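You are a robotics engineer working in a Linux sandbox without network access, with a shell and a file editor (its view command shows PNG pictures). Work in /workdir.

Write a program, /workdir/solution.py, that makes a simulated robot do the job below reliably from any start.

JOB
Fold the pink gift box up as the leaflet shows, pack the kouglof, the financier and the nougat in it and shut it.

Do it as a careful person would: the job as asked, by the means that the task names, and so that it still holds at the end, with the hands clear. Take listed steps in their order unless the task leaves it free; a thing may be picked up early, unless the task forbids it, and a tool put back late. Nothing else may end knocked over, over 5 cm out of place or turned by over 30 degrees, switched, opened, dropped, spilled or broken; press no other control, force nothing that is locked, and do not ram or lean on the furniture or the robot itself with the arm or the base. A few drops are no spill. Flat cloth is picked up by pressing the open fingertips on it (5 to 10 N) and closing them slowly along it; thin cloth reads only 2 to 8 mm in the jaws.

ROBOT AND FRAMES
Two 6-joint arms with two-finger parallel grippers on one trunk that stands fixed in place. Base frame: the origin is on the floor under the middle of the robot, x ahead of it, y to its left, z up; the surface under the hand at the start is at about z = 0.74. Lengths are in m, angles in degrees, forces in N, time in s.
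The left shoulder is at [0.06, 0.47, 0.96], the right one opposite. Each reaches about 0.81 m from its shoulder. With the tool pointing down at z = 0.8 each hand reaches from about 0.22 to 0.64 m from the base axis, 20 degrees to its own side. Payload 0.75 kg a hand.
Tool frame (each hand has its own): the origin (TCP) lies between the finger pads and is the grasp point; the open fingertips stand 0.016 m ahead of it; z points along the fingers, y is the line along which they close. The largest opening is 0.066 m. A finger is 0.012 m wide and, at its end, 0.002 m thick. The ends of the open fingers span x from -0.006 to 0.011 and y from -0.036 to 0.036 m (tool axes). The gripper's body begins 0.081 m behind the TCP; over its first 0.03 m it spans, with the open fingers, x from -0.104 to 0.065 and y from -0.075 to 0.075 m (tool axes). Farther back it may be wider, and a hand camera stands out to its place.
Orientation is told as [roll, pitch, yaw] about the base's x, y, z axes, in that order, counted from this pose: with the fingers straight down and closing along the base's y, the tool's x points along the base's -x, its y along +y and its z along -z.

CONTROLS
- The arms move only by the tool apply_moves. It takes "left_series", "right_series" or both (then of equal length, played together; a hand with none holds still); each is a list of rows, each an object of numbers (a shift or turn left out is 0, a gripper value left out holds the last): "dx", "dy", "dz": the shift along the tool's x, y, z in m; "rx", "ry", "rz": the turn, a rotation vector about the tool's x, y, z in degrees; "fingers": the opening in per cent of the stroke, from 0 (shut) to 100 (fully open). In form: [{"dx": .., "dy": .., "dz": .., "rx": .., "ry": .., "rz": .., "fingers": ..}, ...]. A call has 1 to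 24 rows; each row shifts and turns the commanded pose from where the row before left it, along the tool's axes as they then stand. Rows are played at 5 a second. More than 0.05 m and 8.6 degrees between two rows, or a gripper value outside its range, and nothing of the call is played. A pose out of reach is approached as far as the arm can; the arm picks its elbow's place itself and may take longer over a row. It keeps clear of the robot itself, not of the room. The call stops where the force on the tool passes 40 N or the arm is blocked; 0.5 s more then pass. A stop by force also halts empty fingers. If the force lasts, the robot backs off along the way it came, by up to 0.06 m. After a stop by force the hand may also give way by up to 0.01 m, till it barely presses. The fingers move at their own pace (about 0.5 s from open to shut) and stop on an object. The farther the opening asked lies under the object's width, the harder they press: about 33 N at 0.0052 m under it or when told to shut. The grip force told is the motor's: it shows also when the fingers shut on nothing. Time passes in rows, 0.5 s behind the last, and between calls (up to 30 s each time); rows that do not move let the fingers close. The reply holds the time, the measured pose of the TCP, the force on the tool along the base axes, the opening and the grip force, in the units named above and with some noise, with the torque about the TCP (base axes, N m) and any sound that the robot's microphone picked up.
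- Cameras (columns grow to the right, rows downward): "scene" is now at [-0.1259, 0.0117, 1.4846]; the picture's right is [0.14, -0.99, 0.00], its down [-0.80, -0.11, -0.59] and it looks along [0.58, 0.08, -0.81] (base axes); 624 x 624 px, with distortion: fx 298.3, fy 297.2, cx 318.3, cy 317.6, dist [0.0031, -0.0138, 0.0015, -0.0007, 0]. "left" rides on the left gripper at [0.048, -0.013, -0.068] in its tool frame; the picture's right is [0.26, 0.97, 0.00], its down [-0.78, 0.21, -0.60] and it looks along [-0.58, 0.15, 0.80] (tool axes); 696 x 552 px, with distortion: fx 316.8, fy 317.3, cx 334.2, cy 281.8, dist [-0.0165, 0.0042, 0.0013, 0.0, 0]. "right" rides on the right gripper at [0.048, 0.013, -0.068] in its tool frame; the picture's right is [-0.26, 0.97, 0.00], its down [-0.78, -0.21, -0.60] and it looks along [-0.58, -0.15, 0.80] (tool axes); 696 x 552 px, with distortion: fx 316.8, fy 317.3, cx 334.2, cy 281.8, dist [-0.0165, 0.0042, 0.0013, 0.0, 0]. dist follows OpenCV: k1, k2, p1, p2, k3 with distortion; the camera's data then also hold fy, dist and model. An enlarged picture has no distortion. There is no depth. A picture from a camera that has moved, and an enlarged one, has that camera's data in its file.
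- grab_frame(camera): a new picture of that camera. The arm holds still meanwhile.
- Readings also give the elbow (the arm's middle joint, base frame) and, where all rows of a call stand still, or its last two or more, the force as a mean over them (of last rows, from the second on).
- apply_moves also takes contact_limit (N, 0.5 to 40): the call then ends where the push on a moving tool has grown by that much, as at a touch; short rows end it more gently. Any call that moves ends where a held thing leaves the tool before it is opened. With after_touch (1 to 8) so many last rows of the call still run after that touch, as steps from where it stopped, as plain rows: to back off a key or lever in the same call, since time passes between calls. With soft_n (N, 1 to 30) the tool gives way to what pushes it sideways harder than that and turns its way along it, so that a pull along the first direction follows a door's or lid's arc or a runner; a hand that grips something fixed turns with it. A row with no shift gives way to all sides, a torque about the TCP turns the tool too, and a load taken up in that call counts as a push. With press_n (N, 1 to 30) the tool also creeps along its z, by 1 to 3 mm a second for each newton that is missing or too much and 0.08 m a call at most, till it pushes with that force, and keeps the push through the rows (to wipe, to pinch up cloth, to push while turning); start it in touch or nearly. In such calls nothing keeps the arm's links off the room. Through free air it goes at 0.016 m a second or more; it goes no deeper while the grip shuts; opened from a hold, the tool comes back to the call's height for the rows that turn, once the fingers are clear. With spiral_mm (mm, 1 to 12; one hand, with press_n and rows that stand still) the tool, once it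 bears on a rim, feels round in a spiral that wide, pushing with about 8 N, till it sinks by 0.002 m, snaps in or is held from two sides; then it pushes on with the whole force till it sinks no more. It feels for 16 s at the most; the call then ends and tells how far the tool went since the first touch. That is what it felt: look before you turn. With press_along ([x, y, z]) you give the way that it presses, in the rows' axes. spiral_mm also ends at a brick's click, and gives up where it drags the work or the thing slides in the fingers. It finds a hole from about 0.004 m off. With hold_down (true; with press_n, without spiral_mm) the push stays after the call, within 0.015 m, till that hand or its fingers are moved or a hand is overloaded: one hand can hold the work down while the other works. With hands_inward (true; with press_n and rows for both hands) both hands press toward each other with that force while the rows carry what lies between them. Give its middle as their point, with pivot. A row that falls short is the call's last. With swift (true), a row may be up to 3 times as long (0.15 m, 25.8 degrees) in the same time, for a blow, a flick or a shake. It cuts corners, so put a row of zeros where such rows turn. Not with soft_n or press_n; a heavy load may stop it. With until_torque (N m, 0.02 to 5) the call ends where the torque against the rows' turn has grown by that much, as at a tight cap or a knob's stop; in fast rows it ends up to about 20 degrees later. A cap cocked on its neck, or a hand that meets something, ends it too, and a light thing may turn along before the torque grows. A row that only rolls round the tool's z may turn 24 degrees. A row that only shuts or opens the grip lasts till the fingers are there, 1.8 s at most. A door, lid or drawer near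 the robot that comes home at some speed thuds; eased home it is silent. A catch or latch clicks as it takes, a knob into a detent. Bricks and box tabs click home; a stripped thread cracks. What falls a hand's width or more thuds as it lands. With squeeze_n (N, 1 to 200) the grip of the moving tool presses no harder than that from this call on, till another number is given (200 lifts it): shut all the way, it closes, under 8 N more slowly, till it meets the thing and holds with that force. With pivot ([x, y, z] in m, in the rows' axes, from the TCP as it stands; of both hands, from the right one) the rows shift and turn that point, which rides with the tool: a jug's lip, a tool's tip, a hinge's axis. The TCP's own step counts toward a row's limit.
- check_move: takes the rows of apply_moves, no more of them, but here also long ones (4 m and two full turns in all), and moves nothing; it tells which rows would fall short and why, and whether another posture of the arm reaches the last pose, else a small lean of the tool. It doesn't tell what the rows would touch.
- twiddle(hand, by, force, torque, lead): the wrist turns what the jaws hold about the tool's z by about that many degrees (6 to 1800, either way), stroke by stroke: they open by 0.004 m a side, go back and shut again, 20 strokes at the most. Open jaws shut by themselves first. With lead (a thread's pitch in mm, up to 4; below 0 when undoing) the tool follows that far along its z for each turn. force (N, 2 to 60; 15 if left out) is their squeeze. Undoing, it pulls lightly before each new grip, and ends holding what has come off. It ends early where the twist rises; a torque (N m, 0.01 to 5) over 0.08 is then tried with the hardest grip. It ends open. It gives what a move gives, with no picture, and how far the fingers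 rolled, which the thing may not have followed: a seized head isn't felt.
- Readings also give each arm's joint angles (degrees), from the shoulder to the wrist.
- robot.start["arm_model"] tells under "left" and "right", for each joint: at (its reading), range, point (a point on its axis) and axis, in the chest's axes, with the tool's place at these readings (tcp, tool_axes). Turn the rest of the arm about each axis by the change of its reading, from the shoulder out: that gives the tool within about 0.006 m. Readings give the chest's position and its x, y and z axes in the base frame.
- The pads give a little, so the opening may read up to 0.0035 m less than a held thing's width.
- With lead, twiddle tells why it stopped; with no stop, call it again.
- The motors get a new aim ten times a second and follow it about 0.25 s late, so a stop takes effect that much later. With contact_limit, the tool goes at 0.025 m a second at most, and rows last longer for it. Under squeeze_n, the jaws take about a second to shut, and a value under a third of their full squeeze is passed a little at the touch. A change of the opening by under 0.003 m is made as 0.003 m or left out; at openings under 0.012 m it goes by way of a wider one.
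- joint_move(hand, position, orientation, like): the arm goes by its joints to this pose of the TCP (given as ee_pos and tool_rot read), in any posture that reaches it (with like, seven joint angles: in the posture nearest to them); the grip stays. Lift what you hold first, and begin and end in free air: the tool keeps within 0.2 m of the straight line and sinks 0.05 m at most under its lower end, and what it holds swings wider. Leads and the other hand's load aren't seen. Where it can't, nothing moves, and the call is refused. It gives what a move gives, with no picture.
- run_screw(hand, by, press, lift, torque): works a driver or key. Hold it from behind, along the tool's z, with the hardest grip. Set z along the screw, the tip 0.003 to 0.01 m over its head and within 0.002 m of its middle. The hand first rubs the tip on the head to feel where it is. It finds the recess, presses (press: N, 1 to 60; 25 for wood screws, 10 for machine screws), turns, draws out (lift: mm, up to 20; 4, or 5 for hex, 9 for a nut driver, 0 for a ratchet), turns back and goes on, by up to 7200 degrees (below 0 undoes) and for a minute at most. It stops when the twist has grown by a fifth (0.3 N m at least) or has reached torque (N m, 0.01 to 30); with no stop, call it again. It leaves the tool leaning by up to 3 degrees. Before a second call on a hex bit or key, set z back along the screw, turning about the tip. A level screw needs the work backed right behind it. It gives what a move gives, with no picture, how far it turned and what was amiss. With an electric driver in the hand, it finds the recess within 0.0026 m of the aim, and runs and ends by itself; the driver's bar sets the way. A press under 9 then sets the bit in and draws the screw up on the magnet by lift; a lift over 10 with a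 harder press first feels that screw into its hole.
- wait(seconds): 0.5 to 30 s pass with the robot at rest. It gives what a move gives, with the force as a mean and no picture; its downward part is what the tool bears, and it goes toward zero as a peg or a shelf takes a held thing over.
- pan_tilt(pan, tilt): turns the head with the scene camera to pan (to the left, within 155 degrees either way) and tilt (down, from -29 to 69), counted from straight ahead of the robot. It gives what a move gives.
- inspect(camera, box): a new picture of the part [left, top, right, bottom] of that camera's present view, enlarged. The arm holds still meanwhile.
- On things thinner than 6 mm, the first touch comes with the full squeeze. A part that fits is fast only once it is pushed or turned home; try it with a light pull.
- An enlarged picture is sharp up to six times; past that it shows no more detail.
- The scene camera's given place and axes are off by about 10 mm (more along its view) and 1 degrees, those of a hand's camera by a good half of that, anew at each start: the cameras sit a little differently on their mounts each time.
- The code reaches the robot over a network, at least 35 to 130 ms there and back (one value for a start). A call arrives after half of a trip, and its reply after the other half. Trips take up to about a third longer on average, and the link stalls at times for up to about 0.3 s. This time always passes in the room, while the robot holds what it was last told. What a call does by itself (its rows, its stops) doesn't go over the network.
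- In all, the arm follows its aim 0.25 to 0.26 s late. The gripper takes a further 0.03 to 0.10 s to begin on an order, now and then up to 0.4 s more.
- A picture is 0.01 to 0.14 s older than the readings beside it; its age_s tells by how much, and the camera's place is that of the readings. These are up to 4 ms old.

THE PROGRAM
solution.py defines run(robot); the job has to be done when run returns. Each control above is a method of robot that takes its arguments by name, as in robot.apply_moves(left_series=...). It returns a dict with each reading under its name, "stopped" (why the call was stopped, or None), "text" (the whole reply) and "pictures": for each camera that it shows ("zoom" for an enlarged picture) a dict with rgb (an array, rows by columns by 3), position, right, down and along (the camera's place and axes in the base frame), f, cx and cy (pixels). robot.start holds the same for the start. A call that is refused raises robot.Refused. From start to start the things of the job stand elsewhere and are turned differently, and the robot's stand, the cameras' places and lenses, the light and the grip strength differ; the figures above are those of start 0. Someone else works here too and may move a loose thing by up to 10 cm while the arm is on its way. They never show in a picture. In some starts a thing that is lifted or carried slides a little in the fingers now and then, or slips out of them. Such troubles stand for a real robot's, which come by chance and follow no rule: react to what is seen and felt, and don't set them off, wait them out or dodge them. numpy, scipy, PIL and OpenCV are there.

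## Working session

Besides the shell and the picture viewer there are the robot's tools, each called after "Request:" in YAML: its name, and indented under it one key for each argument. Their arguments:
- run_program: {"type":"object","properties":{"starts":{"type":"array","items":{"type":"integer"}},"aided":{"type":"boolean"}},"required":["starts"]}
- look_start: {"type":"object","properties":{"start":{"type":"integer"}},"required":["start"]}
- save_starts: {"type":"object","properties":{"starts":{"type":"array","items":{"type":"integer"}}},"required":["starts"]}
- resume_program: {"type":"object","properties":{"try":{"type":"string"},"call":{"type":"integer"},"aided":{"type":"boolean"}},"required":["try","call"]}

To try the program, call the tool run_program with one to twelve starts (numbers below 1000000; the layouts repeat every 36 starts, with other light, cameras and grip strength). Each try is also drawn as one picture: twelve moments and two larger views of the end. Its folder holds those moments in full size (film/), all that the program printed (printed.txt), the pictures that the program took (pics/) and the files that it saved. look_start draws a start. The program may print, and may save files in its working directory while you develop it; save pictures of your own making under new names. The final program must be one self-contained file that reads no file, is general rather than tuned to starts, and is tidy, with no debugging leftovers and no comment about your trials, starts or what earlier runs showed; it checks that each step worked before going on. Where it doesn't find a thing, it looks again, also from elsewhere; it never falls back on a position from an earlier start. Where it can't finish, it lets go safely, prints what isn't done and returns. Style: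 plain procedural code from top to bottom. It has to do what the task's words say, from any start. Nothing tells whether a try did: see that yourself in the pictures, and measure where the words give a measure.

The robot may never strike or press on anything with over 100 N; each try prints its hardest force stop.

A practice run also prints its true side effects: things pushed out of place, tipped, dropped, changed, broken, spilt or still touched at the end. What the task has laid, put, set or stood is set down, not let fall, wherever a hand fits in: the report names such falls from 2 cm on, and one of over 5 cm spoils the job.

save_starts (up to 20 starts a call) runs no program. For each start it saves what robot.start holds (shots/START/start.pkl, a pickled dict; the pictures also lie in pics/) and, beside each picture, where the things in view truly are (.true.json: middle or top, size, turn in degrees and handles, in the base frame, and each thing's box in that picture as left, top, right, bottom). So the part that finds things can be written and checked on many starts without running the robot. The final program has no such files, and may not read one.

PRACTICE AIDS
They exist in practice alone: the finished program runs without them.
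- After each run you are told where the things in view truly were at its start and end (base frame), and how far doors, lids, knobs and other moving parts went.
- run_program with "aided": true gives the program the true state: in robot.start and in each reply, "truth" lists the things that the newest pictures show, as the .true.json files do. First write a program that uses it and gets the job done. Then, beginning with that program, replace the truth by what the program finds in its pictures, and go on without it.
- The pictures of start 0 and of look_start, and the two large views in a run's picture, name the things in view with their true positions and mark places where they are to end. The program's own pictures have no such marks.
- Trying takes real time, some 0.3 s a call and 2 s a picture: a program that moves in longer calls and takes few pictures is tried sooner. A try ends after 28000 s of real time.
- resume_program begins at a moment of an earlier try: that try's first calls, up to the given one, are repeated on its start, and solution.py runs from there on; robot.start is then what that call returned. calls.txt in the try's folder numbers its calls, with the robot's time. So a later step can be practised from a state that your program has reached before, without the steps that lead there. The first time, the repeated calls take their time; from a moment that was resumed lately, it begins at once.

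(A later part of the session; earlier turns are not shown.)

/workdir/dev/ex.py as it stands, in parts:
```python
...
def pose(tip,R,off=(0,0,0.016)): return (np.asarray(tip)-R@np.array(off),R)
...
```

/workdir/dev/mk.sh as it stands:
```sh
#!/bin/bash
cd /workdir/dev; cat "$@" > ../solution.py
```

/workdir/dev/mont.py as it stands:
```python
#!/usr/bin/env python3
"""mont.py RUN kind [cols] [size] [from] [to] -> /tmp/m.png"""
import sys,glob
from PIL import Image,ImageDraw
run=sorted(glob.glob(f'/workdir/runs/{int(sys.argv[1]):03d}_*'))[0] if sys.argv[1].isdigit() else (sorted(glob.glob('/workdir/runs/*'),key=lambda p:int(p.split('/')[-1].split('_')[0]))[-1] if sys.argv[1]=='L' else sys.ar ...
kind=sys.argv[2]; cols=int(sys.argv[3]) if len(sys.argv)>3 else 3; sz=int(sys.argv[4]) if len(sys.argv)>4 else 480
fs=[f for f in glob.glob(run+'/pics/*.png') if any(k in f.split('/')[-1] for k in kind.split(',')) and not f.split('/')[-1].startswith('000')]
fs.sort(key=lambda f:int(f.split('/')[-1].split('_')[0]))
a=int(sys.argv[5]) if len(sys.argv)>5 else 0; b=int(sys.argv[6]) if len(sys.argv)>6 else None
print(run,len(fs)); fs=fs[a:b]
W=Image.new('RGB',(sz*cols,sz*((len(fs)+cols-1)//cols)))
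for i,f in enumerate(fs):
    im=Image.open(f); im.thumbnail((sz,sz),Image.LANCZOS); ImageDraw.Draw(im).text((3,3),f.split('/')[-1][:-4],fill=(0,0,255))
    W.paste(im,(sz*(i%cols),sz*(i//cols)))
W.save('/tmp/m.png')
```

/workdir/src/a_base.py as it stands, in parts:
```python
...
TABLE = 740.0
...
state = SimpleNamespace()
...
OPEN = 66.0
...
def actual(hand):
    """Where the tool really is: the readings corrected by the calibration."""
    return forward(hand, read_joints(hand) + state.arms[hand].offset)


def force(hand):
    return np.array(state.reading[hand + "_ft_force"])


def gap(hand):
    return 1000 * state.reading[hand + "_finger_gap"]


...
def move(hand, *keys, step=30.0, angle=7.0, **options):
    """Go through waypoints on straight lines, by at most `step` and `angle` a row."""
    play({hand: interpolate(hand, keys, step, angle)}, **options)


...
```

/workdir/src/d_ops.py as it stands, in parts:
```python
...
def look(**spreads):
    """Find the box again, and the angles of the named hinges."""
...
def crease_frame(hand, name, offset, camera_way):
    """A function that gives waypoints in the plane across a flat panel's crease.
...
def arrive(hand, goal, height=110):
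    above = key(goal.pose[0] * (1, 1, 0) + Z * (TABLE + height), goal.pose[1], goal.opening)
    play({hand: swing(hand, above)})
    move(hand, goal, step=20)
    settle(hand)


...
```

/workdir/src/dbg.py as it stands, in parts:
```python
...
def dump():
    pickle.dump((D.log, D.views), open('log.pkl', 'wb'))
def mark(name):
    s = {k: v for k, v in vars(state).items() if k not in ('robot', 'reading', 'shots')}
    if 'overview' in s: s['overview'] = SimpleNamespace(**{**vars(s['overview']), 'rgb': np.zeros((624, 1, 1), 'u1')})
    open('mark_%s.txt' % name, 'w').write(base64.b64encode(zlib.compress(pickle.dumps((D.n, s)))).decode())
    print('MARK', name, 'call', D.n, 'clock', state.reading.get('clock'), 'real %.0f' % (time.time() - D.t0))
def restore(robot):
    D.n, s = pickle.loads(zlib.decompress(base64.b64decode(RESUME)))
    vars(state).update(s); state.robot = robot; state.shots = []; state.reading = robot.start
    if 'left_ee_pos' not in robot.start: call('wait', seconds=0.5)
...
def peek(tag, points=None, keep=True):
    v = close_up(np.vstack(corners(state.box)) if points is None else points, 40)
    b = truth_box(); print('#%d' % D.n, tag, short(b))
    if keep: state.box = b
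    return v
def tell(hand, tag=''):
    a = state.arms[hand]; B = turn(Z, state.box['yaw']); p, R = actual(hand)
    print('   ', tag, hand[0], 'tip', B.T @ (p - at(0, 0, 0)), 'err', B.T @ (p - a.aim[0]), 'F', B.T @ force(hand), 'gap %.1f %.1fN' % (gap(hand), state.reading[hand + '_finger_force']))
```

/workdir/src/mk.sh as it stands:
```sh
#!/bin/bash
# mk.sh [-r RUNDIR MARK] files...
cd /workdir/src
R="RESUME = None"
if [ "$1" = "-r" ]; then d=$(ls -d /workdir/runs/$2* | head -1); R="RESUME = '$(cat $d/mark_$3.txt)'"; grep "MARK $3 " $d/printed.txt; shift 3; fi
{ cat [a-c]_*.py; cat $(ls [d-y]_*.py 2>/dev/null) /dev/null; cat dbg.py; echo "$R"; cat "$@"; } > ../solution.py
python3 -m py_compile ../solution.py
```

Request:
run_program:
  starts: [8]
  aided: true

```text
start 8: the program ran to its end; ended at 130 s after 70 calls; force stops 0; side effects: none; picture: runs/020_start8/film.png
truly, at the start (base frame, m): pink gift box middle [0.377, 0.146, 0.741], turned -91.0 degrees; kouglof middle [0.586, -0.151, 0.755], turned 110.0 degrees; pink gift box inside top [0.381, 0.146, 0.743], turned -91.0 degrees; financier middle [0.51, -0.178, 0.753], turned 110.0 degrees; nougat middle [0.435, -0.205, 0.754], turned 110.0 degrees; pink gift box front wall middle [0.297, 0.148, 0.741], turned to 0.0 degrees (shut 90.0, open 0.0); pink gift box right front ear middle [0.295, 0.021, 0.741], turned to -0.0 degrees (shut 90.0, open 0.0); pink gift box back wall middle [0.458, 0.145, 0.741], turned to -0.0 degrees (shut 90.0, open 0.0); pink gift box left front ear middle [0.3, 0.275, 0.741], turned to -0.0 degrees (shut 90.0, open 0.0); pink gift box right outer wall middle [0.374, 0.009, 0.741], turned to -0.0 degrees (shut 90.0, open 0.0); pink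 gift box right inner wall middle [0.373, -0.055, 0.741], turned to 0.0 degrees (shut 90.0, open 0.0); pink gift box left outer wall middle [0.38, 0.284, 0.741], turned to -0.0 degrees (shut 90.0, open 0.0); pink gift box right wall top middle [0.374, -0.023, 0.741], turned to -0.0 degrees (shut 90.0, open 0.0); pink gift box right back ear middle [0.454, 0.018, 0.741], turned to 0.0 degrees (shut 90.0, open 0.0); pink gift box left wall top middle [0.38, 0.316, 0.741], turned to -0.0 degrees (shut 90.0, open 0.0); pink gift box left back ear middle [0.458, 0.272, 0.741], turned to 0.0 degrees (shut 90.0, open 0.0)
truly, at the end (base frame, m): pink gift box middle [0.38, 0.147, 0.742], turned -91.0 degrees; kouglof middle [0.586, -0.151, 0.755], turned 110.0 degrees; pink gift box inside top [0.384, 0.147, 0.743], turned -91.0 degrees; financier middle [0.51, -0.178, 0.753], turned 110.0 degrees; nougat middle [0.435, -0.205, 0.754], turned 110.0 degrees; pink gift box left inner wall middle [0.383, 0.348, 0.742], turned to 0.4 degrees (shut 90.0, open 0.0); pink gift box left wall top middle [0.383, 0.316, 0.742], turned to 0.2 degrees (shut 90.0, open 0.0); pink gift box left outer wall middle [0.382, 0.284, 0.742], turned to -0.0 degrees (shut 90.0, open 0.0); pink gift box left back ear middle [0.461, 0.273, 0.742], turned to 0.0 degrees (shut 90.0, open 0.0); pink gift box left front ear middle [0.303, 0.275, 0.742], turned to 0.0 degrees (shut 90.0, open 0.0); pink gift box left lid wing middle [0.542, 0.262, 0.742], turned to 0.0 degrees (shut 90.0, open 0.0); pink gift box back wall middle [0.461, 0.145, 0.742], turned to -0.0 degrees (shut 90.0, open 0.0); pink gift box front wall middle [0.3, 0.148, 0.742], turned to 0.0 degrees (shut 90.0, open 0.0); pink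 gift box lid middle [0.539, 0.144, 0.742], turned to 0.0 degrees (shut 90.0, open 0.0); slate platter middle [0.535, 0.57, 0.743], turned -90.0 degrees; pink gift box tuck flap middle [0.615, 0.143, 0.742], turned to 0.0 degrees (shut 90.0, open 0.0)
truly, parts that move: pink gift box front wall turns from 90 (shut) to 0 (open) degrees: 0 at the start, 0 to 0 on the way, 0 at the end; pink gift box right front ear turns from 90 (shut) to 0 (open) degrees: -0 at the start, -0 to -0 on the way, -0 at the end; pink gift box back wall turns from 90 (shut) to 0 (open) degrees: -0 at the start, -0 to -0 on the way, -0 at the end; pink gift box left front ear turns from 90 (shut) to 0 (open) degrees: -0 at the start, -0 to -0 on the way, 0 at the end; pink gift box right outer wall turns from 90 (shut) to 0 (open) degrees: -0 at the start, -0 to -0 on the way, -0 at the end; pink gift box right inner wall turns from 90 (shut) to 0 (open) degrees: 0 at the start, 0 to 0 on the way, 0 at the end; pink gift box left outer wall turns from 90 (shut) to 0 (open) degrees: -0 at the start, -0 to -0 on the way, -0 at the end; pink gift box right wall top turns from 90 (shut) to 0 (open) degrees: -0 at the start, -0 to -0 on the way, -0 at the end
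left [0.2 0.3 0.3 0.2 0.4 0.3 0.5 0.2 0.3] [296, 100, 94, 189, 143, 132, 180, 174, 202] [ 0.1 -0.1  0.   0.3 -1.3  1.3] [ 0.5  0.3 -0.   0.1  6.5 -8. ]
right [0.2 0.3 0.3 0.2 0.4 0.3 0.5 0.2 0.3 0.2 0.5 0.5 0.6 0.5 0.3 0.3 0.4 0.3] [296, 100, 94, 189, 143, 132, 180, 174, 202, 297, 112, 146, 104, 159, 99, 129, 118, 143] [ 0.4  0.4 -0.9  0.2 -2.  -0.1] [-0.  -1.2 -0.1  8.4 -3.6  1.8]
#44 seen (384 149 -90.6)  q 0.92 296 | true (377 146 -91.0) 
MARK cal call 44 clock 82.2 real 104
    above l tip [-201.8   24.8   12.4] err [-0.8 -0.2 -0.7] F [-0.5  0.6 -1.9] gap 65.9 0.1N
    pressed l tip [-201.5   25.2    3. ] err [-0.5  0.2  0.8] F [-0.5  2.3  6.4] gap 65.9 0.1N
    squeezed l tip [-199.8   24.6    2.8] err [-1.3 -0.4  0.5] F [-1.1  0.9 10.9] gap 59.6 7.5N
    lean 105 l tip [-199.    24.8   11.4] err [-2.  -0.2  0.1] F [-1.8 -3.9  7.1] gap 57.5 5.2N
#53  (378 147 -90.0) lt 6, li 11
    lean 120 l tip [-195.3   25.3   18.2] err [-1.3  0.3 -0.3] F [-2.1 -3.3  6.1] gap 54.7 0.1N
#55  (379 147 -91.0) 
    lean 140 l tip [-189.    27.4   25.4] err [-0.9  2.4 -0.4] F [-2.8 -4.   6.1] gap 54.7 0.1N
#57  (380 147 -91.0) 
#60 released (380 147 -91.0) 
#61 seen (387 149 -90.5) lt 3, li -3 q 0.92 297 | true (380 147 -91.0) 
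MARK s1 call 61 clock 109.6 real 139
    pinched l tip [-196.2   24.6   58.9] err [-0.1 -0.4  0.7] F [-1.2  0.8 -3. ] gap 0.0 19.0N
#70  (380 147 -91.0) 
TROUBLE the left arm does not reach [414. 339. 800.]
```

```bash
cd /workdir/src; cat > t3.py <<'E'
def scoop(hand,name,offset,cam,width,lean=45,squeeze=5,down=14,clear=5,e0=88,rate=4):
    w=crease_frame(hand,name,offset,cam); o=width+clear-OPEN
    arrive(hand,w(o,12,e0,OPEN,-1))
    move(hand,w(o,3,e0,OPEN,-1),w(o,3,e0,OPEN,-1,down-3),step=4); tell(hand,'pressed')
    real=width-o
    move(hand,*[w(o,3,e0,real-12,-1,down,real)]*4,step=2,squeeze_n=squeeze); tell(hand,'squeezed')
    P=[w(30,0,90,0).pose[0]]
    move(hand,*[w(o,3.5,e,real-14,-1,down,real-2) for e in np.arange(e0+rate,90+lean+1,rate)]); tell(hand,'lean'); peek('',P,False)
    g=gap(hand)
    move(hand,w(o,3.5,90+lean,OPEN,-1,3,g),squeeze_n=200); 
    move(hand,w(o,14,90+lean,OPEN,-1,0,g),w(o,60,90+lean,OPEN,-1),w(o,110,90,OPEN,-1))
def run(robot):
    try:
        restore(robot)
        scoop('left','left inner',25,X,55.8,lean=40); look(left_inner=20,left_top=20); mark('s1')
        scoop('left','front',-35,-Y,57.3,lean=35); look(front=20); mark('s2')
        scoop('left','left wing',170,X,48.4,lean=35,squeeze=7,clear=14); look(left_wing=20)
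    except Trouble as e: print('TROUBLE',e)
    finally: dump()
E
./mk.sh -r 020 cal t3.py; sed -n 40,47p ../runs/020_start8/calls.txt | cut -c1-150; ls ../runs/020_start8; python3 ../dev/mont.py L zoom 4 400 3 7
```

```text
MARK cal call 44 clock 82.2 real 104
40 74.0 s grab_frame
41 77.1 s apply_moves
42 77.2 s grab_frame
43 82.2 s apply_moves
44 86.8 s inspect
45 92.4 s apply_moves
46 93.4 s apply_moves
47 95.0 s apply_moves
calls.txt
film
film.png
log.pkl
mark_cal.txt
mark_s1.txt
pics
printed.txt
solution.py
/workdir/runs/020_start8 9
```

View /tmp/m.png

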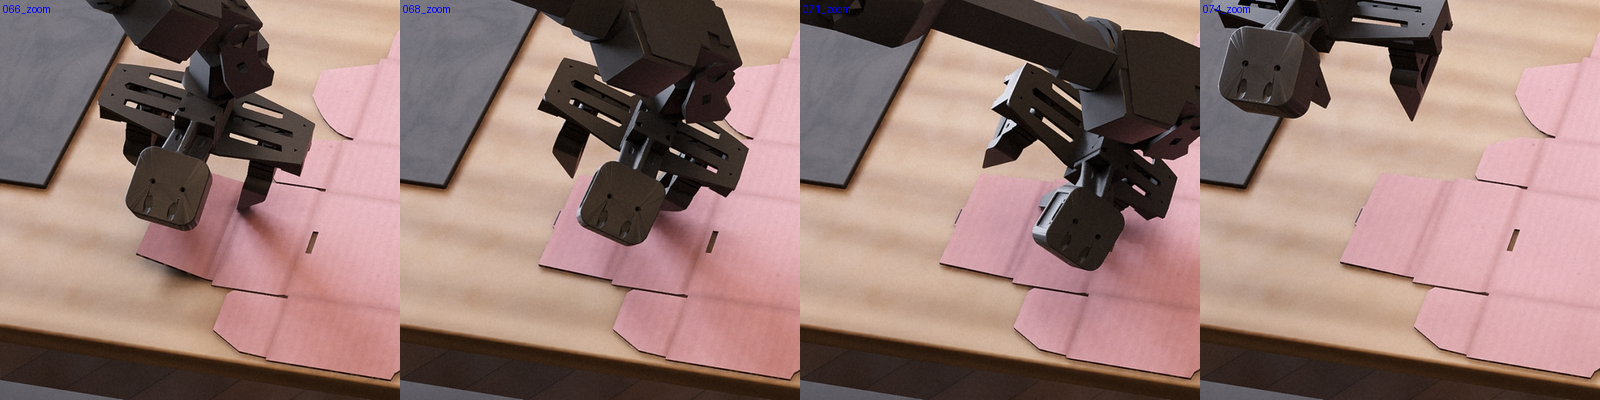

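Request:
resume_program:
  try: "020_start8"
  call: 44
  aided: true

```text
start 8: the program ran to its end; ended at 145 s after 29 calls; force stops 0; side effects: wj parcel lid is still touched; wj parcel left dust is still touched; picture: runs/021_start8/film.png
truly, at the start (base frame, m): pink gift box middle [0.377, 0.146, 0.741], turned -91.0 degrees; kouglof middle [0.586, -0.151, 0.755], turned 110.0 degrees; pink gift box inside top [0.381, 0.146, 0.743], turned -91.0 degrees; financier middle [0.51, -0.178, 0.753], turned 110.0 degrees; nougat middle [0.435, -0.205, 0.754], turned 110.0 degrees; pink gift box front wall middle [0.297, 0.148, 0.741], turned to 0.0 degrees (shut 90.0, open 0.0); pink gift box right front ear middle [0.295, 0.021, 0.741], turned to -0.0 degrees (shut 90.0, open 0.0); pink gift box back wall middle [0.458, 0.145, 0.741], turned to -0.0 degrees (shut 90.0, open 0.0); pink gift box left front ear middle [0.3, 0.275, 0.741], turned to -0.0 degrees (shut 90.0, open 0.0); pink gift box right outer wall middle [0.374, 0.009, 0.741], turned to -0.0 degrees (shut 90.0, open 0.0); pink gift box right inner wall middle [0.373, -0.055, 0.741], turned to 0.0 degrees (shut 90.0, open 0.0); pink gift box left outer wall middle [0.38, 0.284, 0.741], turned to -0.0 degrees (shut 90.0, open 0.0); pink gift box right wall top middle [0.374, -0.023, 0.741], turned to -0.0 degrees (shut 90.0, open 0.0); pink gift box right back ear middle [0.454, 0.018, 0.741], turned to 0.0 degrees (shut 90.0, open 0.0); pink gift box left wall top middle [0.38, 0.316, 0.741], turned to -0.0 degrees (shut 90.0, open 0.0); pink gift box left back ear middle [0.458, 0.272, 0.741], turned to 0.0 degrees (shut 90.0, open 0.0)
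truly, at the end (base frame, m): pink gift box middle [0.383, 0.139, 0.742], turned -91.0 degrees; kouglof middle [0.586, -0.151, 0.755], turned 110.0 degrees; pink gift box inside top [0.387, 0.139, 0.743], turned -91.0 degrees; financier middle [0.51, -0.178, 0.753], turned 110.0 degrees; nougat middle [0.435, -0.205, 0.754], turned 110.0 degrees; pink gift box left lid wing middle [0.544, 0.255, 0.742], turned to 0.1 degrees (shut 90.0, open 0.0); pink gift box left back ear middle [0.463, 0.266, 0.742], turned to 0.0 degrees (shut 90.0, open 0.0); pink gift box lid middle [0.542, 0.137, 0.741], turned to 0.0 degrees (shut 90.0, open 0.0); pink gift box tuck flap middle [0.617, 0.136, 0.741], turned to 0.0 degrees (shut 90.0, open 0.0); pink gift box back wall middle [0.463, 0.138, 0.742], turned to -0.0 degrees (shut 90.0, open 0.0); pink gift box left outer wall middle [0.385, 0.277, 0.742], turned to 0.1 degrees (shut 90.0, open 0.0); pink gift box left wall top middle [0.385, 0.309, 0.742], turned to -0.1 degrees (shut 90.0, open 0.0); pink gift box left inner wall middle [0.385, 0.34, 0.748], turned to 13.6 degrees (shut 90.0, open 0.0); pink gift box right lid wing middle [0.541, 0.019, 0.742], turned to 0.0 degrees (shut 90.0, open 0.0); pink gift box left front ear middle [0.305, 0.268, 0.742], turned to 0.1 degrees (shut 90.0, open 0.0); pink gift box right back ear middle [0.46, 0.011, 0.742], turned to 0.0 degrees (shut 90.0, open 0.0)
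truly, parts that move: pink gift box front wall turns from 90 (shut) to 0 (open) degrees: 0 at the start, 0 to 0.2 on the way, 0.1 at the end; pink gift box right front ear turns from 90 (shut) to 0 (open) degrees: -0 at the start, -0 to 0.1 on the way, 0.1 at the end; pink gift box back wall turns from 90 (shut) to 0 (open) degrees: -0 at the start, -0 to -0 on the way, -0 at the end; pink gift box left front ear turns from 90 (shut) to 0 (open) degrees: -0 at the start, -0 to 0.1 on the way, 0.1 at the end; pink gift box right outer wall turns from 90 (shut) to 0 (open) degrees: -0 at the start, -0 to 0.1 on the way, 0.1 at the end; pink gift box right inner wall turns from 90 (shut) to 0 (open) degrees: 0 at the start, 0 to 0 on the way, 0 at the end; pink gift box left outer wall turns from 90 (shut) to 0 (open) degrees: -0 at the start, -0.1 to 0.1 on the way, 0.1 at the end; pink gift box right wall top turns from 90 (shut) to 0 (open) degrees: -0 at the start, -0 to -0 on the way, 0 at the end
    pressed l tip [-201.   26.    2.] err [-0.   1.   0.1] F [-0.7 -0.2 15.7] gap 65.9 0.1N
    squeezed l tip [-198.5   26.     2.2] err [0.  1.  0.2] F [-1.   0.7 16.3] gap 60.6 5.0N
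    lean l tip [-191.    26.2   22.2] err [0.3 1.2 0.5] F [-2.3 -5.2 16.5] gap 58.7 4.1N
#52  (378 146 -91.0) lt 9, li 34
#55 seen (386 144 -90.4) lt -9, li 24 q 0.90 274 | true (379 141 -91.0) li 14
MARK s1 call 55 clock 106.4 real 105
    pressed l tip [-36. -81.   2.] err [-1.  -0.3  0.1] F [-1.7 -0.8 17.1] gap 65.9 0.1N
    squeezed l tip [-36.  -78.7   2.1] err [-1.  -0.4  0.1] F [-2.3 -3.4 17.8] gap 60.3 5.3N
    lean l tip [-35.9 -68.8  17.1] err [-0.9  3.5 -2.8] F [-2.8 -1.3 13. ] gap 48.2 0.1N
#63  (379 141 -91.0) li 14
#66 seen (390 141 -90.5) li 14 q 0.78 232 | true (383 138 -91.0) li 14
MARK s2 call 66 clock 128.6 real 134
    pressed l tip [-127.6  169.2    2.7] err [-1.  -0.8  0.9] F [ 0.9  2.3 10.6] gap 65.8 0.0N
    squeezed l tip [-121.8  168.9    2.6] err [-2.1 -1.1  0.5] F [-1.  -1.6 11.4] gap 50.5 5.1N
TROUBLE the left arm does not reach [561. 255. 756.]
```

```bash
cd /workdir/src; cat > t3.py <<'E'
def share(hand,w):
    a,b=w(0,0,90,0).pose[0],w(1,0,90,0).pose[0]
    return np.array(state.reading[hand+'_moment'])@np.cross(b-a,Z)*1000/33
def scoop(hand,name,offset,cam,width,lean=45,squeeze=6,down=14,clear=5,rate=4):
    w=crease_frame(hand,name,offset,cam); o=width+clear-OPEN; e=85.5
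    arrive(hand,w(o+OPEN,9,e,OPEN,1)); m0=share(hand,w)
    move(hand,w(o+OPEN,0,e,OPEN,1),w(o+OPEN,0,e,OPEN,1,down-3),step=4); tell(hand,'pressed')
    while e<91:
        m=share(hand,w)-m0; print('     e %.1f m %.1f Fz %.1f z %.1f'%(e,m,force(hand)[2],actual(hand)[0][2]-TABLE))
        if m<-0.45*force(hand)[2]: break
        e+=0.4; move(hand,w(o+OPEN,0,e,OPEN,1,down-3))
    real=width-o
    move(hand,*[w(o,3,e,real-12,-1,down,real)]*4,step=2,squeeze_n=squeeze); tell(hand,'squeezed')
    P=[w(30,0,90,0).pose[0]]
    move(hand,*[w(o,3.5,a,real-14,-1,down,real-2) for a in np.arange(e+rate,90+lean+1,rate)]); tell(hand,'lean'); peek('',P,False)
    g=gap(hand)
    move(hand,w(o,3.5,90+lean,g,-1,0,g),w(o,10,90+lean,OPEN,-1,0,g),squeeze_n=200); 
    move(hand,w(o,60,90+lean,OPEN,-1),w(o,110,90,OPEN,-1))
def run(robot):
    try:
        restore(robot)
        scoop('left','front',-35,-Y,57.3,lean=35); look(front=20); mark('s2')
        scoop('left','left inner',25,X,55.8,lean=40); look(left_inner=20,left_top=20); mark('s1')
    except Trouble as e: print('TROUBLE',e)
    finally: dump()
E
./mk.sh -r 020 cal t3.py
```

```text
MARK cal call 44 clock 82.2 real 104
```

Request:
resume_program:
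  try: "020_start8"
  call: 44
  aided: true

```text
start 8: the program ran to its end; ended at 113 s after 12 calls; force stops 0; side effects: none; picture: runs/022_start8/film.png
truly, at the start (base frame, m): pink gift box middle [0.377, 0.146, 0.741], turned -91.0 degrees; kouglof middle [0.586, -0.151, 0.755], turned 110.0 degrees; pink gift box inside top [0.381, 0.146, 0.743], turned -91.0 degrees; financier middle [0.51, -0.178, 0.753], turned 110.0 degrees; nougat middle [0.435, -0.205, 0.754], turned 110.0 degrees; pink gift box front wall middle [0.297, 0.148, 0.741], turned to 0.0 degrees (shut 90.0, open 0.0); pink gift box right front ear middle [0.295, 0.021, 0.741], turned to -0.0 degrees (shut 90.0, open 0.0); pink gift box back wall middle [0.458, 0.145, 0.741], turned to -0.0 degrees (shut 90.0, open 0.0); pink gift box left front ear middle [0.3, 0.275, 0.741], turned to -0.0 degrees (shut 90.0, open 0.0); pink gift box right outer wall middle [0.374, 0.009, 0.741], turned to -0.0 degrees (shut 90.0, open 0.0); pink gift box right inner wall middle [0.373, -0.055, 0.741], turned to 0.0 degrees (shut 90.0, open 0.0); pink gift box left outer wall middle [0.38, 0.284, 0.741], turned to -0.0 degrees (shut 90.0, open 0.0); pink gift box right wall top middle [0.374, -0.023, 0.741], turned to -0.0 degrees (shut 90.0, open 0.0); pink gift box right back ear middle [0.454, 0.018, 0.741], turned to 0.0 degrees (shut 90.0, open 0.0); pink gift box left wall top middle [0.38, 0.316, 0.741], turned to -0.0 degrees (shut 90.0, open 0.0); pink gift box left back ear middle [0.458, 0.272, 0.741], turned to 0.0 degrees (shut 90.0, open 0.0)
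truly, at the end (base frame, m): pink gift box middle [0.379, 0.145, 0.741], turned -91.0 degrees; kouglof middle [0.586, -0.151, 0.755], turned 110.0 degrees; pink gift box inside top [0.383, 0.145, 0.743], turned -91.0 degrees; financier middle [0.51, -0.178, 0.753], turned 110.0 degrees; nougat middle [0.435, -0.205, 0.754], turned 110.0 degrees; pink gift box left inner wall middle [0.383, 0.346, 0.742], turned to -0.0 degrees (shut 90.0, open 0.0); pink gift box left wall top middle [0.383, 0.315, 0.742], turned to -0.0 degrees (shut 90.0, open 0.0); pink gift box left outer wall middle [0.382, 0.282, 0.742], turned to 0.1 degrees (shut 90.0, open 0.0); pink gift box left back ear middle [0.461, 0.271, 0.742], turned to 0.0 degrees (shut 90.0, open 0.0); pink gift box left front ear middle [0.303, 0.274, 0.742], turned to 0.0 degrees (shut 90.0, open 0.0); pink gift box left lid wing middle [0.541, 0.26, 0.742], turned to 0.0 degrees (shut 90.0, open 0.0); pink gift box back wall middle [0.46, 0.143, 0.742], turned to 0.0 degrees (shut 90.0, open 0.0); pink gift box front wall middle [0.299, 0.147, 0.742], turned to 0.3 degrees (shut 90.0, open 0.0); pink gift box lid middle [0.539, 0.142, 0.742], turned to -0.0 degrees (shut 90.0, open 0.0); slate platter middle [0.535, 0.57, 0.743], turned -90.0 degrees; twine spool middle [0.465, -0.39, 0.757], turned 180.0 degrees
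truly, parts that move: pink gift box front wall turns from 90 (shut) to 0 (open) degrees: 0 at the start, 0 to 0.3 on the way, 0.3 at the end; pink gift box right front ear turns from 90 (shut) to 0 (open) degrees: -0 at the start, -0 to -0 on the way, 0 at the end; pink gift box back wall turns from 90 (shut) to 0 (open) degrees: -0 at the start, -0 to -0 on the way, 0 at the end; pink gift box left front ear turns from 90 (shut) to 0 (open) degrees: -0 at the start, -0 to -0 on the way, 0 at the end; pink gift box right outer wall turns from 90 (shut) to 0 (open) degrees: -0 at the start, -0 to -0 on the way, 0 at the end; pink gift box right inner wall turns from 90 (shut) to 0 (open) degrees: 0 at the start, 0 to 0 on the way, 0 at the end; pink gift box left outer wall turns from 90 (shut) to 0 (open) degrees: -0 at the start, -0 to 0.1 on the way, 0.1 at the end; pink gift box right wall top turns from 90 (shut) to 0 (open) degrees: -0 at the start, -0 to -0 on the way, 0 at the end
    pressed l tip [-36.  -81.4   0.3] err [-1.  -0.5 -2.3] F [ 0.2  1.7 11.1] gap 65.9 0.0N
     e 85.5 m -12.4 Fz 11.1 z 0.3
    squeezed l tip [-36.2 -80.9   0.3] err [-1.2 -2.7 -0.3] F [-6.5 -8.3 21.2] gap 62.9 4.4N
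    lean l tip [-35.9 -69.   17.3] err [-0.9  2.8 -3.4] F [-2.9 -2.1 12.9] gap 46.3 0.1N
#51  (376 146 -91.0) 
#54 seen (386 148 -90.8)  q 0.77 252 | true (379 145 -91.0) 
MARK s2 call 54 clock 103.4 real 29
TROUBLE the left arm does not reach [414. 348. 791.]
```

```bash
cd /workdir; ls; ls src dev runs | head -100; wc -l src/*.py; cat src/mk.sh; cat src/a_base.py
```

```text
__pycache__
dev
pics
runs
shots
solution.py
src
start0
dev:
cal1.py
col.py
e1.py
e2.py
e3.py
e4.py
e5.py
e6.py
ex.py
id1.py
id2.py
id3.py
id4.py
kin.py
last.sh
lib0.py
mk.sh
mont.py
rect.py
vis0.py

runs:
002_start0
003_start8
004_start8
005_start8
006_start8
007_start8
008_start8
009_start8
010_start8
011_start8
012_start8
013_start8
014_start8
015_start8
016_start8
017_start8
018_start1
018_start2
018_start6
018_start8
019_start16
019_start7
019_start8
020_start8
021_start8
022_start8

src:
a_base.py
b_see.py
c_cal.py
d_ops.py
dbg.py
mk.sh
o1.py
o2.py
off.py
t1.py
t2.py
t3.py
  279 src/a_base.py
  261 src/b_see.py
  111 src/c_cal.py
   45 src/d_ops.py
   53 src/dbg.py
   13 src/o1.py
   27 src/o2.py
    4 src/off.py
   17 src/t1.py
   39 src/t2.py
   25 src/t3.py
  874 total
#!/bin/bash
# mk.sh [-r RUNDIR MARK] files...
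cd /workdir/src
R="RESUME = None"
if [ "$1" = "-r" ]; then d=$(ls -d /workdir/runs/$2* | head -1); R="RESUME = '$(cat $d/mark_$3.txt)'"; grep "MARK $3 " $d/printed.txt; shift 3; fi
{ cat [a-c]_*.py; cat $(ls [d-y]_*.py 2>/dev/null) /dev/null; cat dbg.py; echo "$R"; cat "$@"; } > ../solution.py
python3 -m py_compile ../solution.py
"""Fold the pink gift box, pack the three cakes in it and shut it.

Lengths are in mm, angles in degrees, forces in N.  A pose is a pair: the point
midway between the fingertips, and the tool's axes as the columns of a matrix.
The box frame has u to the right along the box, v toward the lid and z up.
"""
import itertools
import math
from types import SimpleNamespace

import cv2
import numpy as np
from scipy.optimize import least_squares
from scipy.spatial.transform import Rotation

X, Y, Z = np.eye(3)
HANDS = {"left": 1, "right": -1}
TABLE = 740.0
CARD = 3.0

state = SimpleNamespace()


class Trouble(Exception):
    """A step did not go as planned."""


# ---------------------------------------------------------------- geometry

def vec(*values):
    return np.array(values, float)


def unit(v):
    return np.asarray(v, float) / np.linalg.norm(v)


def sin(angle):
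    return math.sin(math.radians(angle))


def cos(angle):
    return math.cos(math.radians(angle))


def wrap(angle, period=360):
    return (angle + period / 2) % period - period / 2


def turn(axis, angle):
    """Rotation about a unit axis."""
    return cv2.Rodrigues(np.asarray(axis, float) * math.radians(angle))[0]


def rotation_vector(matrix):
    return Rotation.from_matrix(matrix).as_rotvec(degrees=True)


def tool_axes(shaft, closing):
    """Tool axes for a hand that stands along `shaft` from its tips and closes along `closing`."""
    z = -unit(shaft)
    y = unit(closing - z * (closing @ z))
    return np.column_stack([np.cross(y, z), y, z])


def direction(azimuth, tilt):
    """Unit vector that leans by `tilt` from the vertical toward `azimuth`."""
    return vec(sin(tilt) * cos(azimuth), sin(tilt) * sin(azimuth), cos(tilt))


# ---------------------------------------------------------------- arm model

UPPER_ARM, ELBOW_SET, FOREARM = math.hypot(300, 60), math.degrees(math.atan2(60, 300)), 300.0
WRIST_TO_TIPS = vec(3.5, 0, 215.7)
TCP_TO_TIPS = vec(3.5, 0, 16)
FLANGE = np.array([[0, 0, 1.0], [0, 1, 0], [-1, 0, 0]])
TOOL_DOWN = np.diag([-1.0, 1, -1])
JOINT_LOW = vec(-170, -100, 8, -165, 8, -170)
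JOINT_HIGH = vec(170, 68, 172, 165, 123, 170)
STIFFNESS = vec(1500, 5300, 3500, 1000, 1200, 500)  # N mm per degree
FRICTION = vec(0.2, 0.5, 0.4, 0.15, 0.1, 0.3)       # degrees by which a moving joint trails
OPEN = 66.0


def shoulder(hand):
    return vec(60, 470 * HANDS[hand], 960)


def chain(hand, q):
    """Pose of the tool, and a point on and the direction of each joint's axis."""
    side, base = HANDS[hand], shoulder(hand)
    waist = turn(Z, -side * q[0])
    elbow = base + waist @ turn(Y, q[1] + ELBOW_SET) @ Z * UPPER_ARM
    forearm = waist @ turn(Y, q[1] + q[2] - 90)
    wrist = elbow + forearm[:, 0] * FOREARM
    rolled = forearm @ turn(X, -side * q[3])
    bent = rolled @ turn(Y, q[4])
    axes = bent @ turn(X, -side * q[5]) @ FLANGE
    pivots = np.array([base, base, elbow, wrist, wrist, wrist])
    lines = np.array([-side * Z, waist[:, 1], waist[:, 1], -side * forearm[:, 0], rolled[:, 1], -side * bent[:, 0]])
    return (wrist + axes @ WRIST_TO_TIPS, axes), pivots, lines


def forward(hand, q):
    return chain(hand, q)[0]


def inverse(hand, pose):
    """Joint angles for a pose; NaN where the arm is too short."""
    side = HANDS[hand]
    wrist = pose[0] - pose[1] @ WRIST_TO_TIPS - shoulder(hand)
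    cosine = (wrist @ wrist - UPPER_ARM ** 2 - FOREARM ** 2) / (2 * UPPER_ARM * FOREARM)
    if cosine > 1:
        return np.full(6, np.nan)
    azimuth, bend = math.degrees(math.atan2(wrist[1], wrist[0])), math.degrees(math.acos(cosine))
    lean = math.degrees(math.atan2(math.hypot(*wrist[:2]), wrist[2])
                        - math.atan2(FOREARM * sin(bend), UPPER_ARM + FOREARM * cosine))
    m = (turn(Z, azimuth) @ turn(Y, lean + bend - 90)).T @ pose[1] @ FLANGE.T
    roll, pitch, spin = np.degrees([math.atan2(m[1, 0], -m[2, 0]), math.acos(np.clip(m[0, 0], -1, 1)),
                                    math.atan2(m[0, 1], m[0, 2])])
    return vec(-side * azimuth, lean - ELBOW_SET, bend + ELBOW_SET, -side * roll, pitch, -side * spin)


def reachable(hand, pose, margin=0.0):
    q = inverse(hand, pose) - state.arms[hand].offset
    return bool(np.all((q > JOINT_LOW + margin) & (q < JOINT_HIGH - margin)))


# ---------------------------------------------------------------- motion

def call(name, **arguments):
    reply = getattr(state.robot, name)(**arguments)
    if "left_ee_pos" in reply:
        state.reading = reply
    return reply


def read_pose(hand):
    axes = Rotation.from_euler("xyz", state.reading[hand + "_tool_rot"], degrees=True).as_matrix() @ TOOL_DOWN
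    return 1000 * np.array(state.reading[hand + "_ee_pos"]) + axes @ TCP_TO_TIPS, axes


def read_joints(hand):
    return inverse(hand, read_pose(hand))


def actual(hand):
    """Where the tool really is: the readings corrected by the calibration."""
    return forward(hand, read_joints(hand) + state.arms[hand].offset)


def force(hand):
    return np.array(state.reading[hand + "_ft_force"])


def gap(hand):
    return 1000 * state.reading[hand + "_finger_gap"]


def new_arm(hand):
    """offset: true minus read joint angles; sag: read minus commanded; way: each joint's last direction."""
    return SimpleNamespace(offset=np.zeros(6), sag=np.zeros(6), way=np.zeros(6), command=read_pose(hand),
                           aim=read_pose(hand), joints=read_joints(hand), push=np.zeros(3), opening=OPEN)


def key(point, axes, opening=None, push=(0, 0, 0)):
    """A waypoint: a pose, the opening there, and the force that the tips are to exert there."""
    return SimpleNamespace(pose=(np.asarray(point, float), axes), opening=opening, push=np.asarray(push, float))


def between(a, b, share):
    twist = rotation_vector(a[1].T @ b[1])
    return a[0] + (b[0] - a[0]) * share, a[1] @ turn(twist, share)


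def distance(a, b, step, angle):
    """The number of rows that it takes from pose a to pose b."""
    return max(np.linalg.norm(b[0] - a[0]) / step, np.linalg.norm(rotation_vector(a[1].T @ b[1])) / angle)


def interpolate(hand, keys, step, angle):
    arm = state.arms[hand]
    last, rows = key(*arm.aim, arm.opening, arm.push), []
    for k in keys:
        opening = last.opening if k.opening is None else k.opening
        count = max(1, math.ceil(max(distance(last.pose, k.pose, step, angle), abs(opening - last.opening) / 25,
                                     np.linalg.norm(k.push - last.push) / 5) - 1e-6))
        for share in np.arange(1, count + 1) / count:
            rows.append(key(*between(last.pose, k.pose, share), last.opening + (opening - last.opening) * share,
                            last.push + (k.push - last.push) * share))
        last = rows[-1]
    return rows


def compensate(hand, row):
    """The pose to command so that the soft, sticky joints come to this row and exert its force."""
    arm = state.arms[hand]
    if not reachable(hand, row.pose):
        raise Trouble("the %s arm does not reach %s" % (hand, np.round(row.pose[0])))
    q = inverse(hand, row.pose)
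    _, pivots, lines = chain(hand, q)
    give = np.cross(lines, row.pose[0] - pivots) @ row.push / STIFFNESS
    change = q - arm.joints + give - getattr(arm, "give", 0)
    arm.way = np.clip(arm.way + change / 0.06, -1, 1)
    arm.joints, arm.give, arm.aim, arm.push, arm.opening = q, give, row.pose, row.push, row.opening
    return forward(hand, q - arm.offset - arm.sag + arm.way * FRICTION + give)


def series(hand, poses, openings):
    arm, rows = state.arms[hand], []
    for (point, axes), opening in zip(poses, openings):
        start, frame = arm.command
        shift = frame.T @ (point - start - (axes - frame) @ TCP_TO_TIPS) / 1000
        values = [*shift, *rotation_vector(frame.T @ axes), np.clip(100 * opening / OPEN, 0, 100)]
        rows.append(dict(zip(("dx", "dy", "dz", "rx", "ry", "rz", "fingers"), map(float, values))))
        arm.command = point, axes
    return rows


def resume_from_here(hand):
    arm = state.arms[hand]
    arm.command, arm.aim, arm.push, arm.give = read_pose(hand), actual(hand), np.zeros(3), 0
    arm.joints, arm.way = inverse(hand, arm.aim), np.zeros(6)


def play(paths, **options):
    """Play rows, given for one hand or both, in calls of at most 24."""
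    count = max(map(len, paths.values()))
    poses, openings = {hand: [] for hand in paths}, {hand: [] for hand in paths}
    plan = {hand: [rows[min(i, len(rows) - 1)] for i in range(count)] for hand, rows in paths.items()}
    for hand, rows in plan.items():
        for row in rows:
            if not reachable(hand, row.pose):
                raise Trouble("the %s arm does not reach %s" % (hand, np.round(row.pose[0])))
    last = {hand: state.arms[hand].command for hand in paths}
    for i in range(count):
        goal = {hand: compensate(hand, plan[hand][i]) for hand in paths}
        parts = max(1, math.ceil(max(distance(last[hand], goal[hand], 46, 8.2) for hand in paths)))
        for hand, part in itertools.product(paths, range(1, parts + 1)):
            poses[hand].append(between(last[hand], goal[hand], part / parts))
            openings[hand].append(plan[hand][i].opening)
        last = goal
    for first in range(0, max(map(len, poses.values())), 24):
        rows = {hand + "_series": series(hand, poses[hand][first:first + 24], openings[hand][first:first + 24])
                for hand in paths}
        stopped = call("apply_moves", **rows, **options)["stopped"]
        if stopped:
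            for hand in paths:
                resume_from_here(hand)
            raise Trouble("a move was stopped: " + stopped)


def move(hand, *keys, step=30.0, angle=7.0, **options):
    """Go through waypoints on straight lines, by at most `step` and `angle` a row."""
    play({hand: interpolate(hand, keys, step, angle)}, **options)


def swing(hand, goal):
    """Rows that go to a waypoint by the joints, which is safe from the wrist's limits."""
    arm = state.arms[hand]
    if not reachable(hand, goal.pose):
        raise Trouble("the %s arm does not reach %s" % (hand, np.round(goal.pose[0])))
    start, end = inverse(hand, arm.aim), inverse(hand, goal.pose)
    probes = [forward(hand, start + (end - start) * share) for share in np.linspace(0, 1, 9)]
    count = max(1, math.ceil(8 * max(distance(a, b, 36, 7.2) for a, b in zip(probes, probes[1:]))))
    opening = arm.opening if goal.opening is None else goal.opening
    return [key(*forward(hand, start + (end - start) * share), opening) for share in np.arange(1, count + 1) / count]


def settle(hand, tolerance=1.2):
    """In free air: learn how the joints sag here, and make up for it."""
    arm = state.arms[hand]
    for _ in range(3):
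        if np.linalg.norm(actual(hand)[0] - arm.aim[0]) < tolerance:
            return
        reached = read_joints(hand) + arm.offset
        arm.sag = arm.sag + reached - arm.joints
        arm.joints = reached
        play({hand: [key(*arm.aim, arm.opening)] * 2})
```

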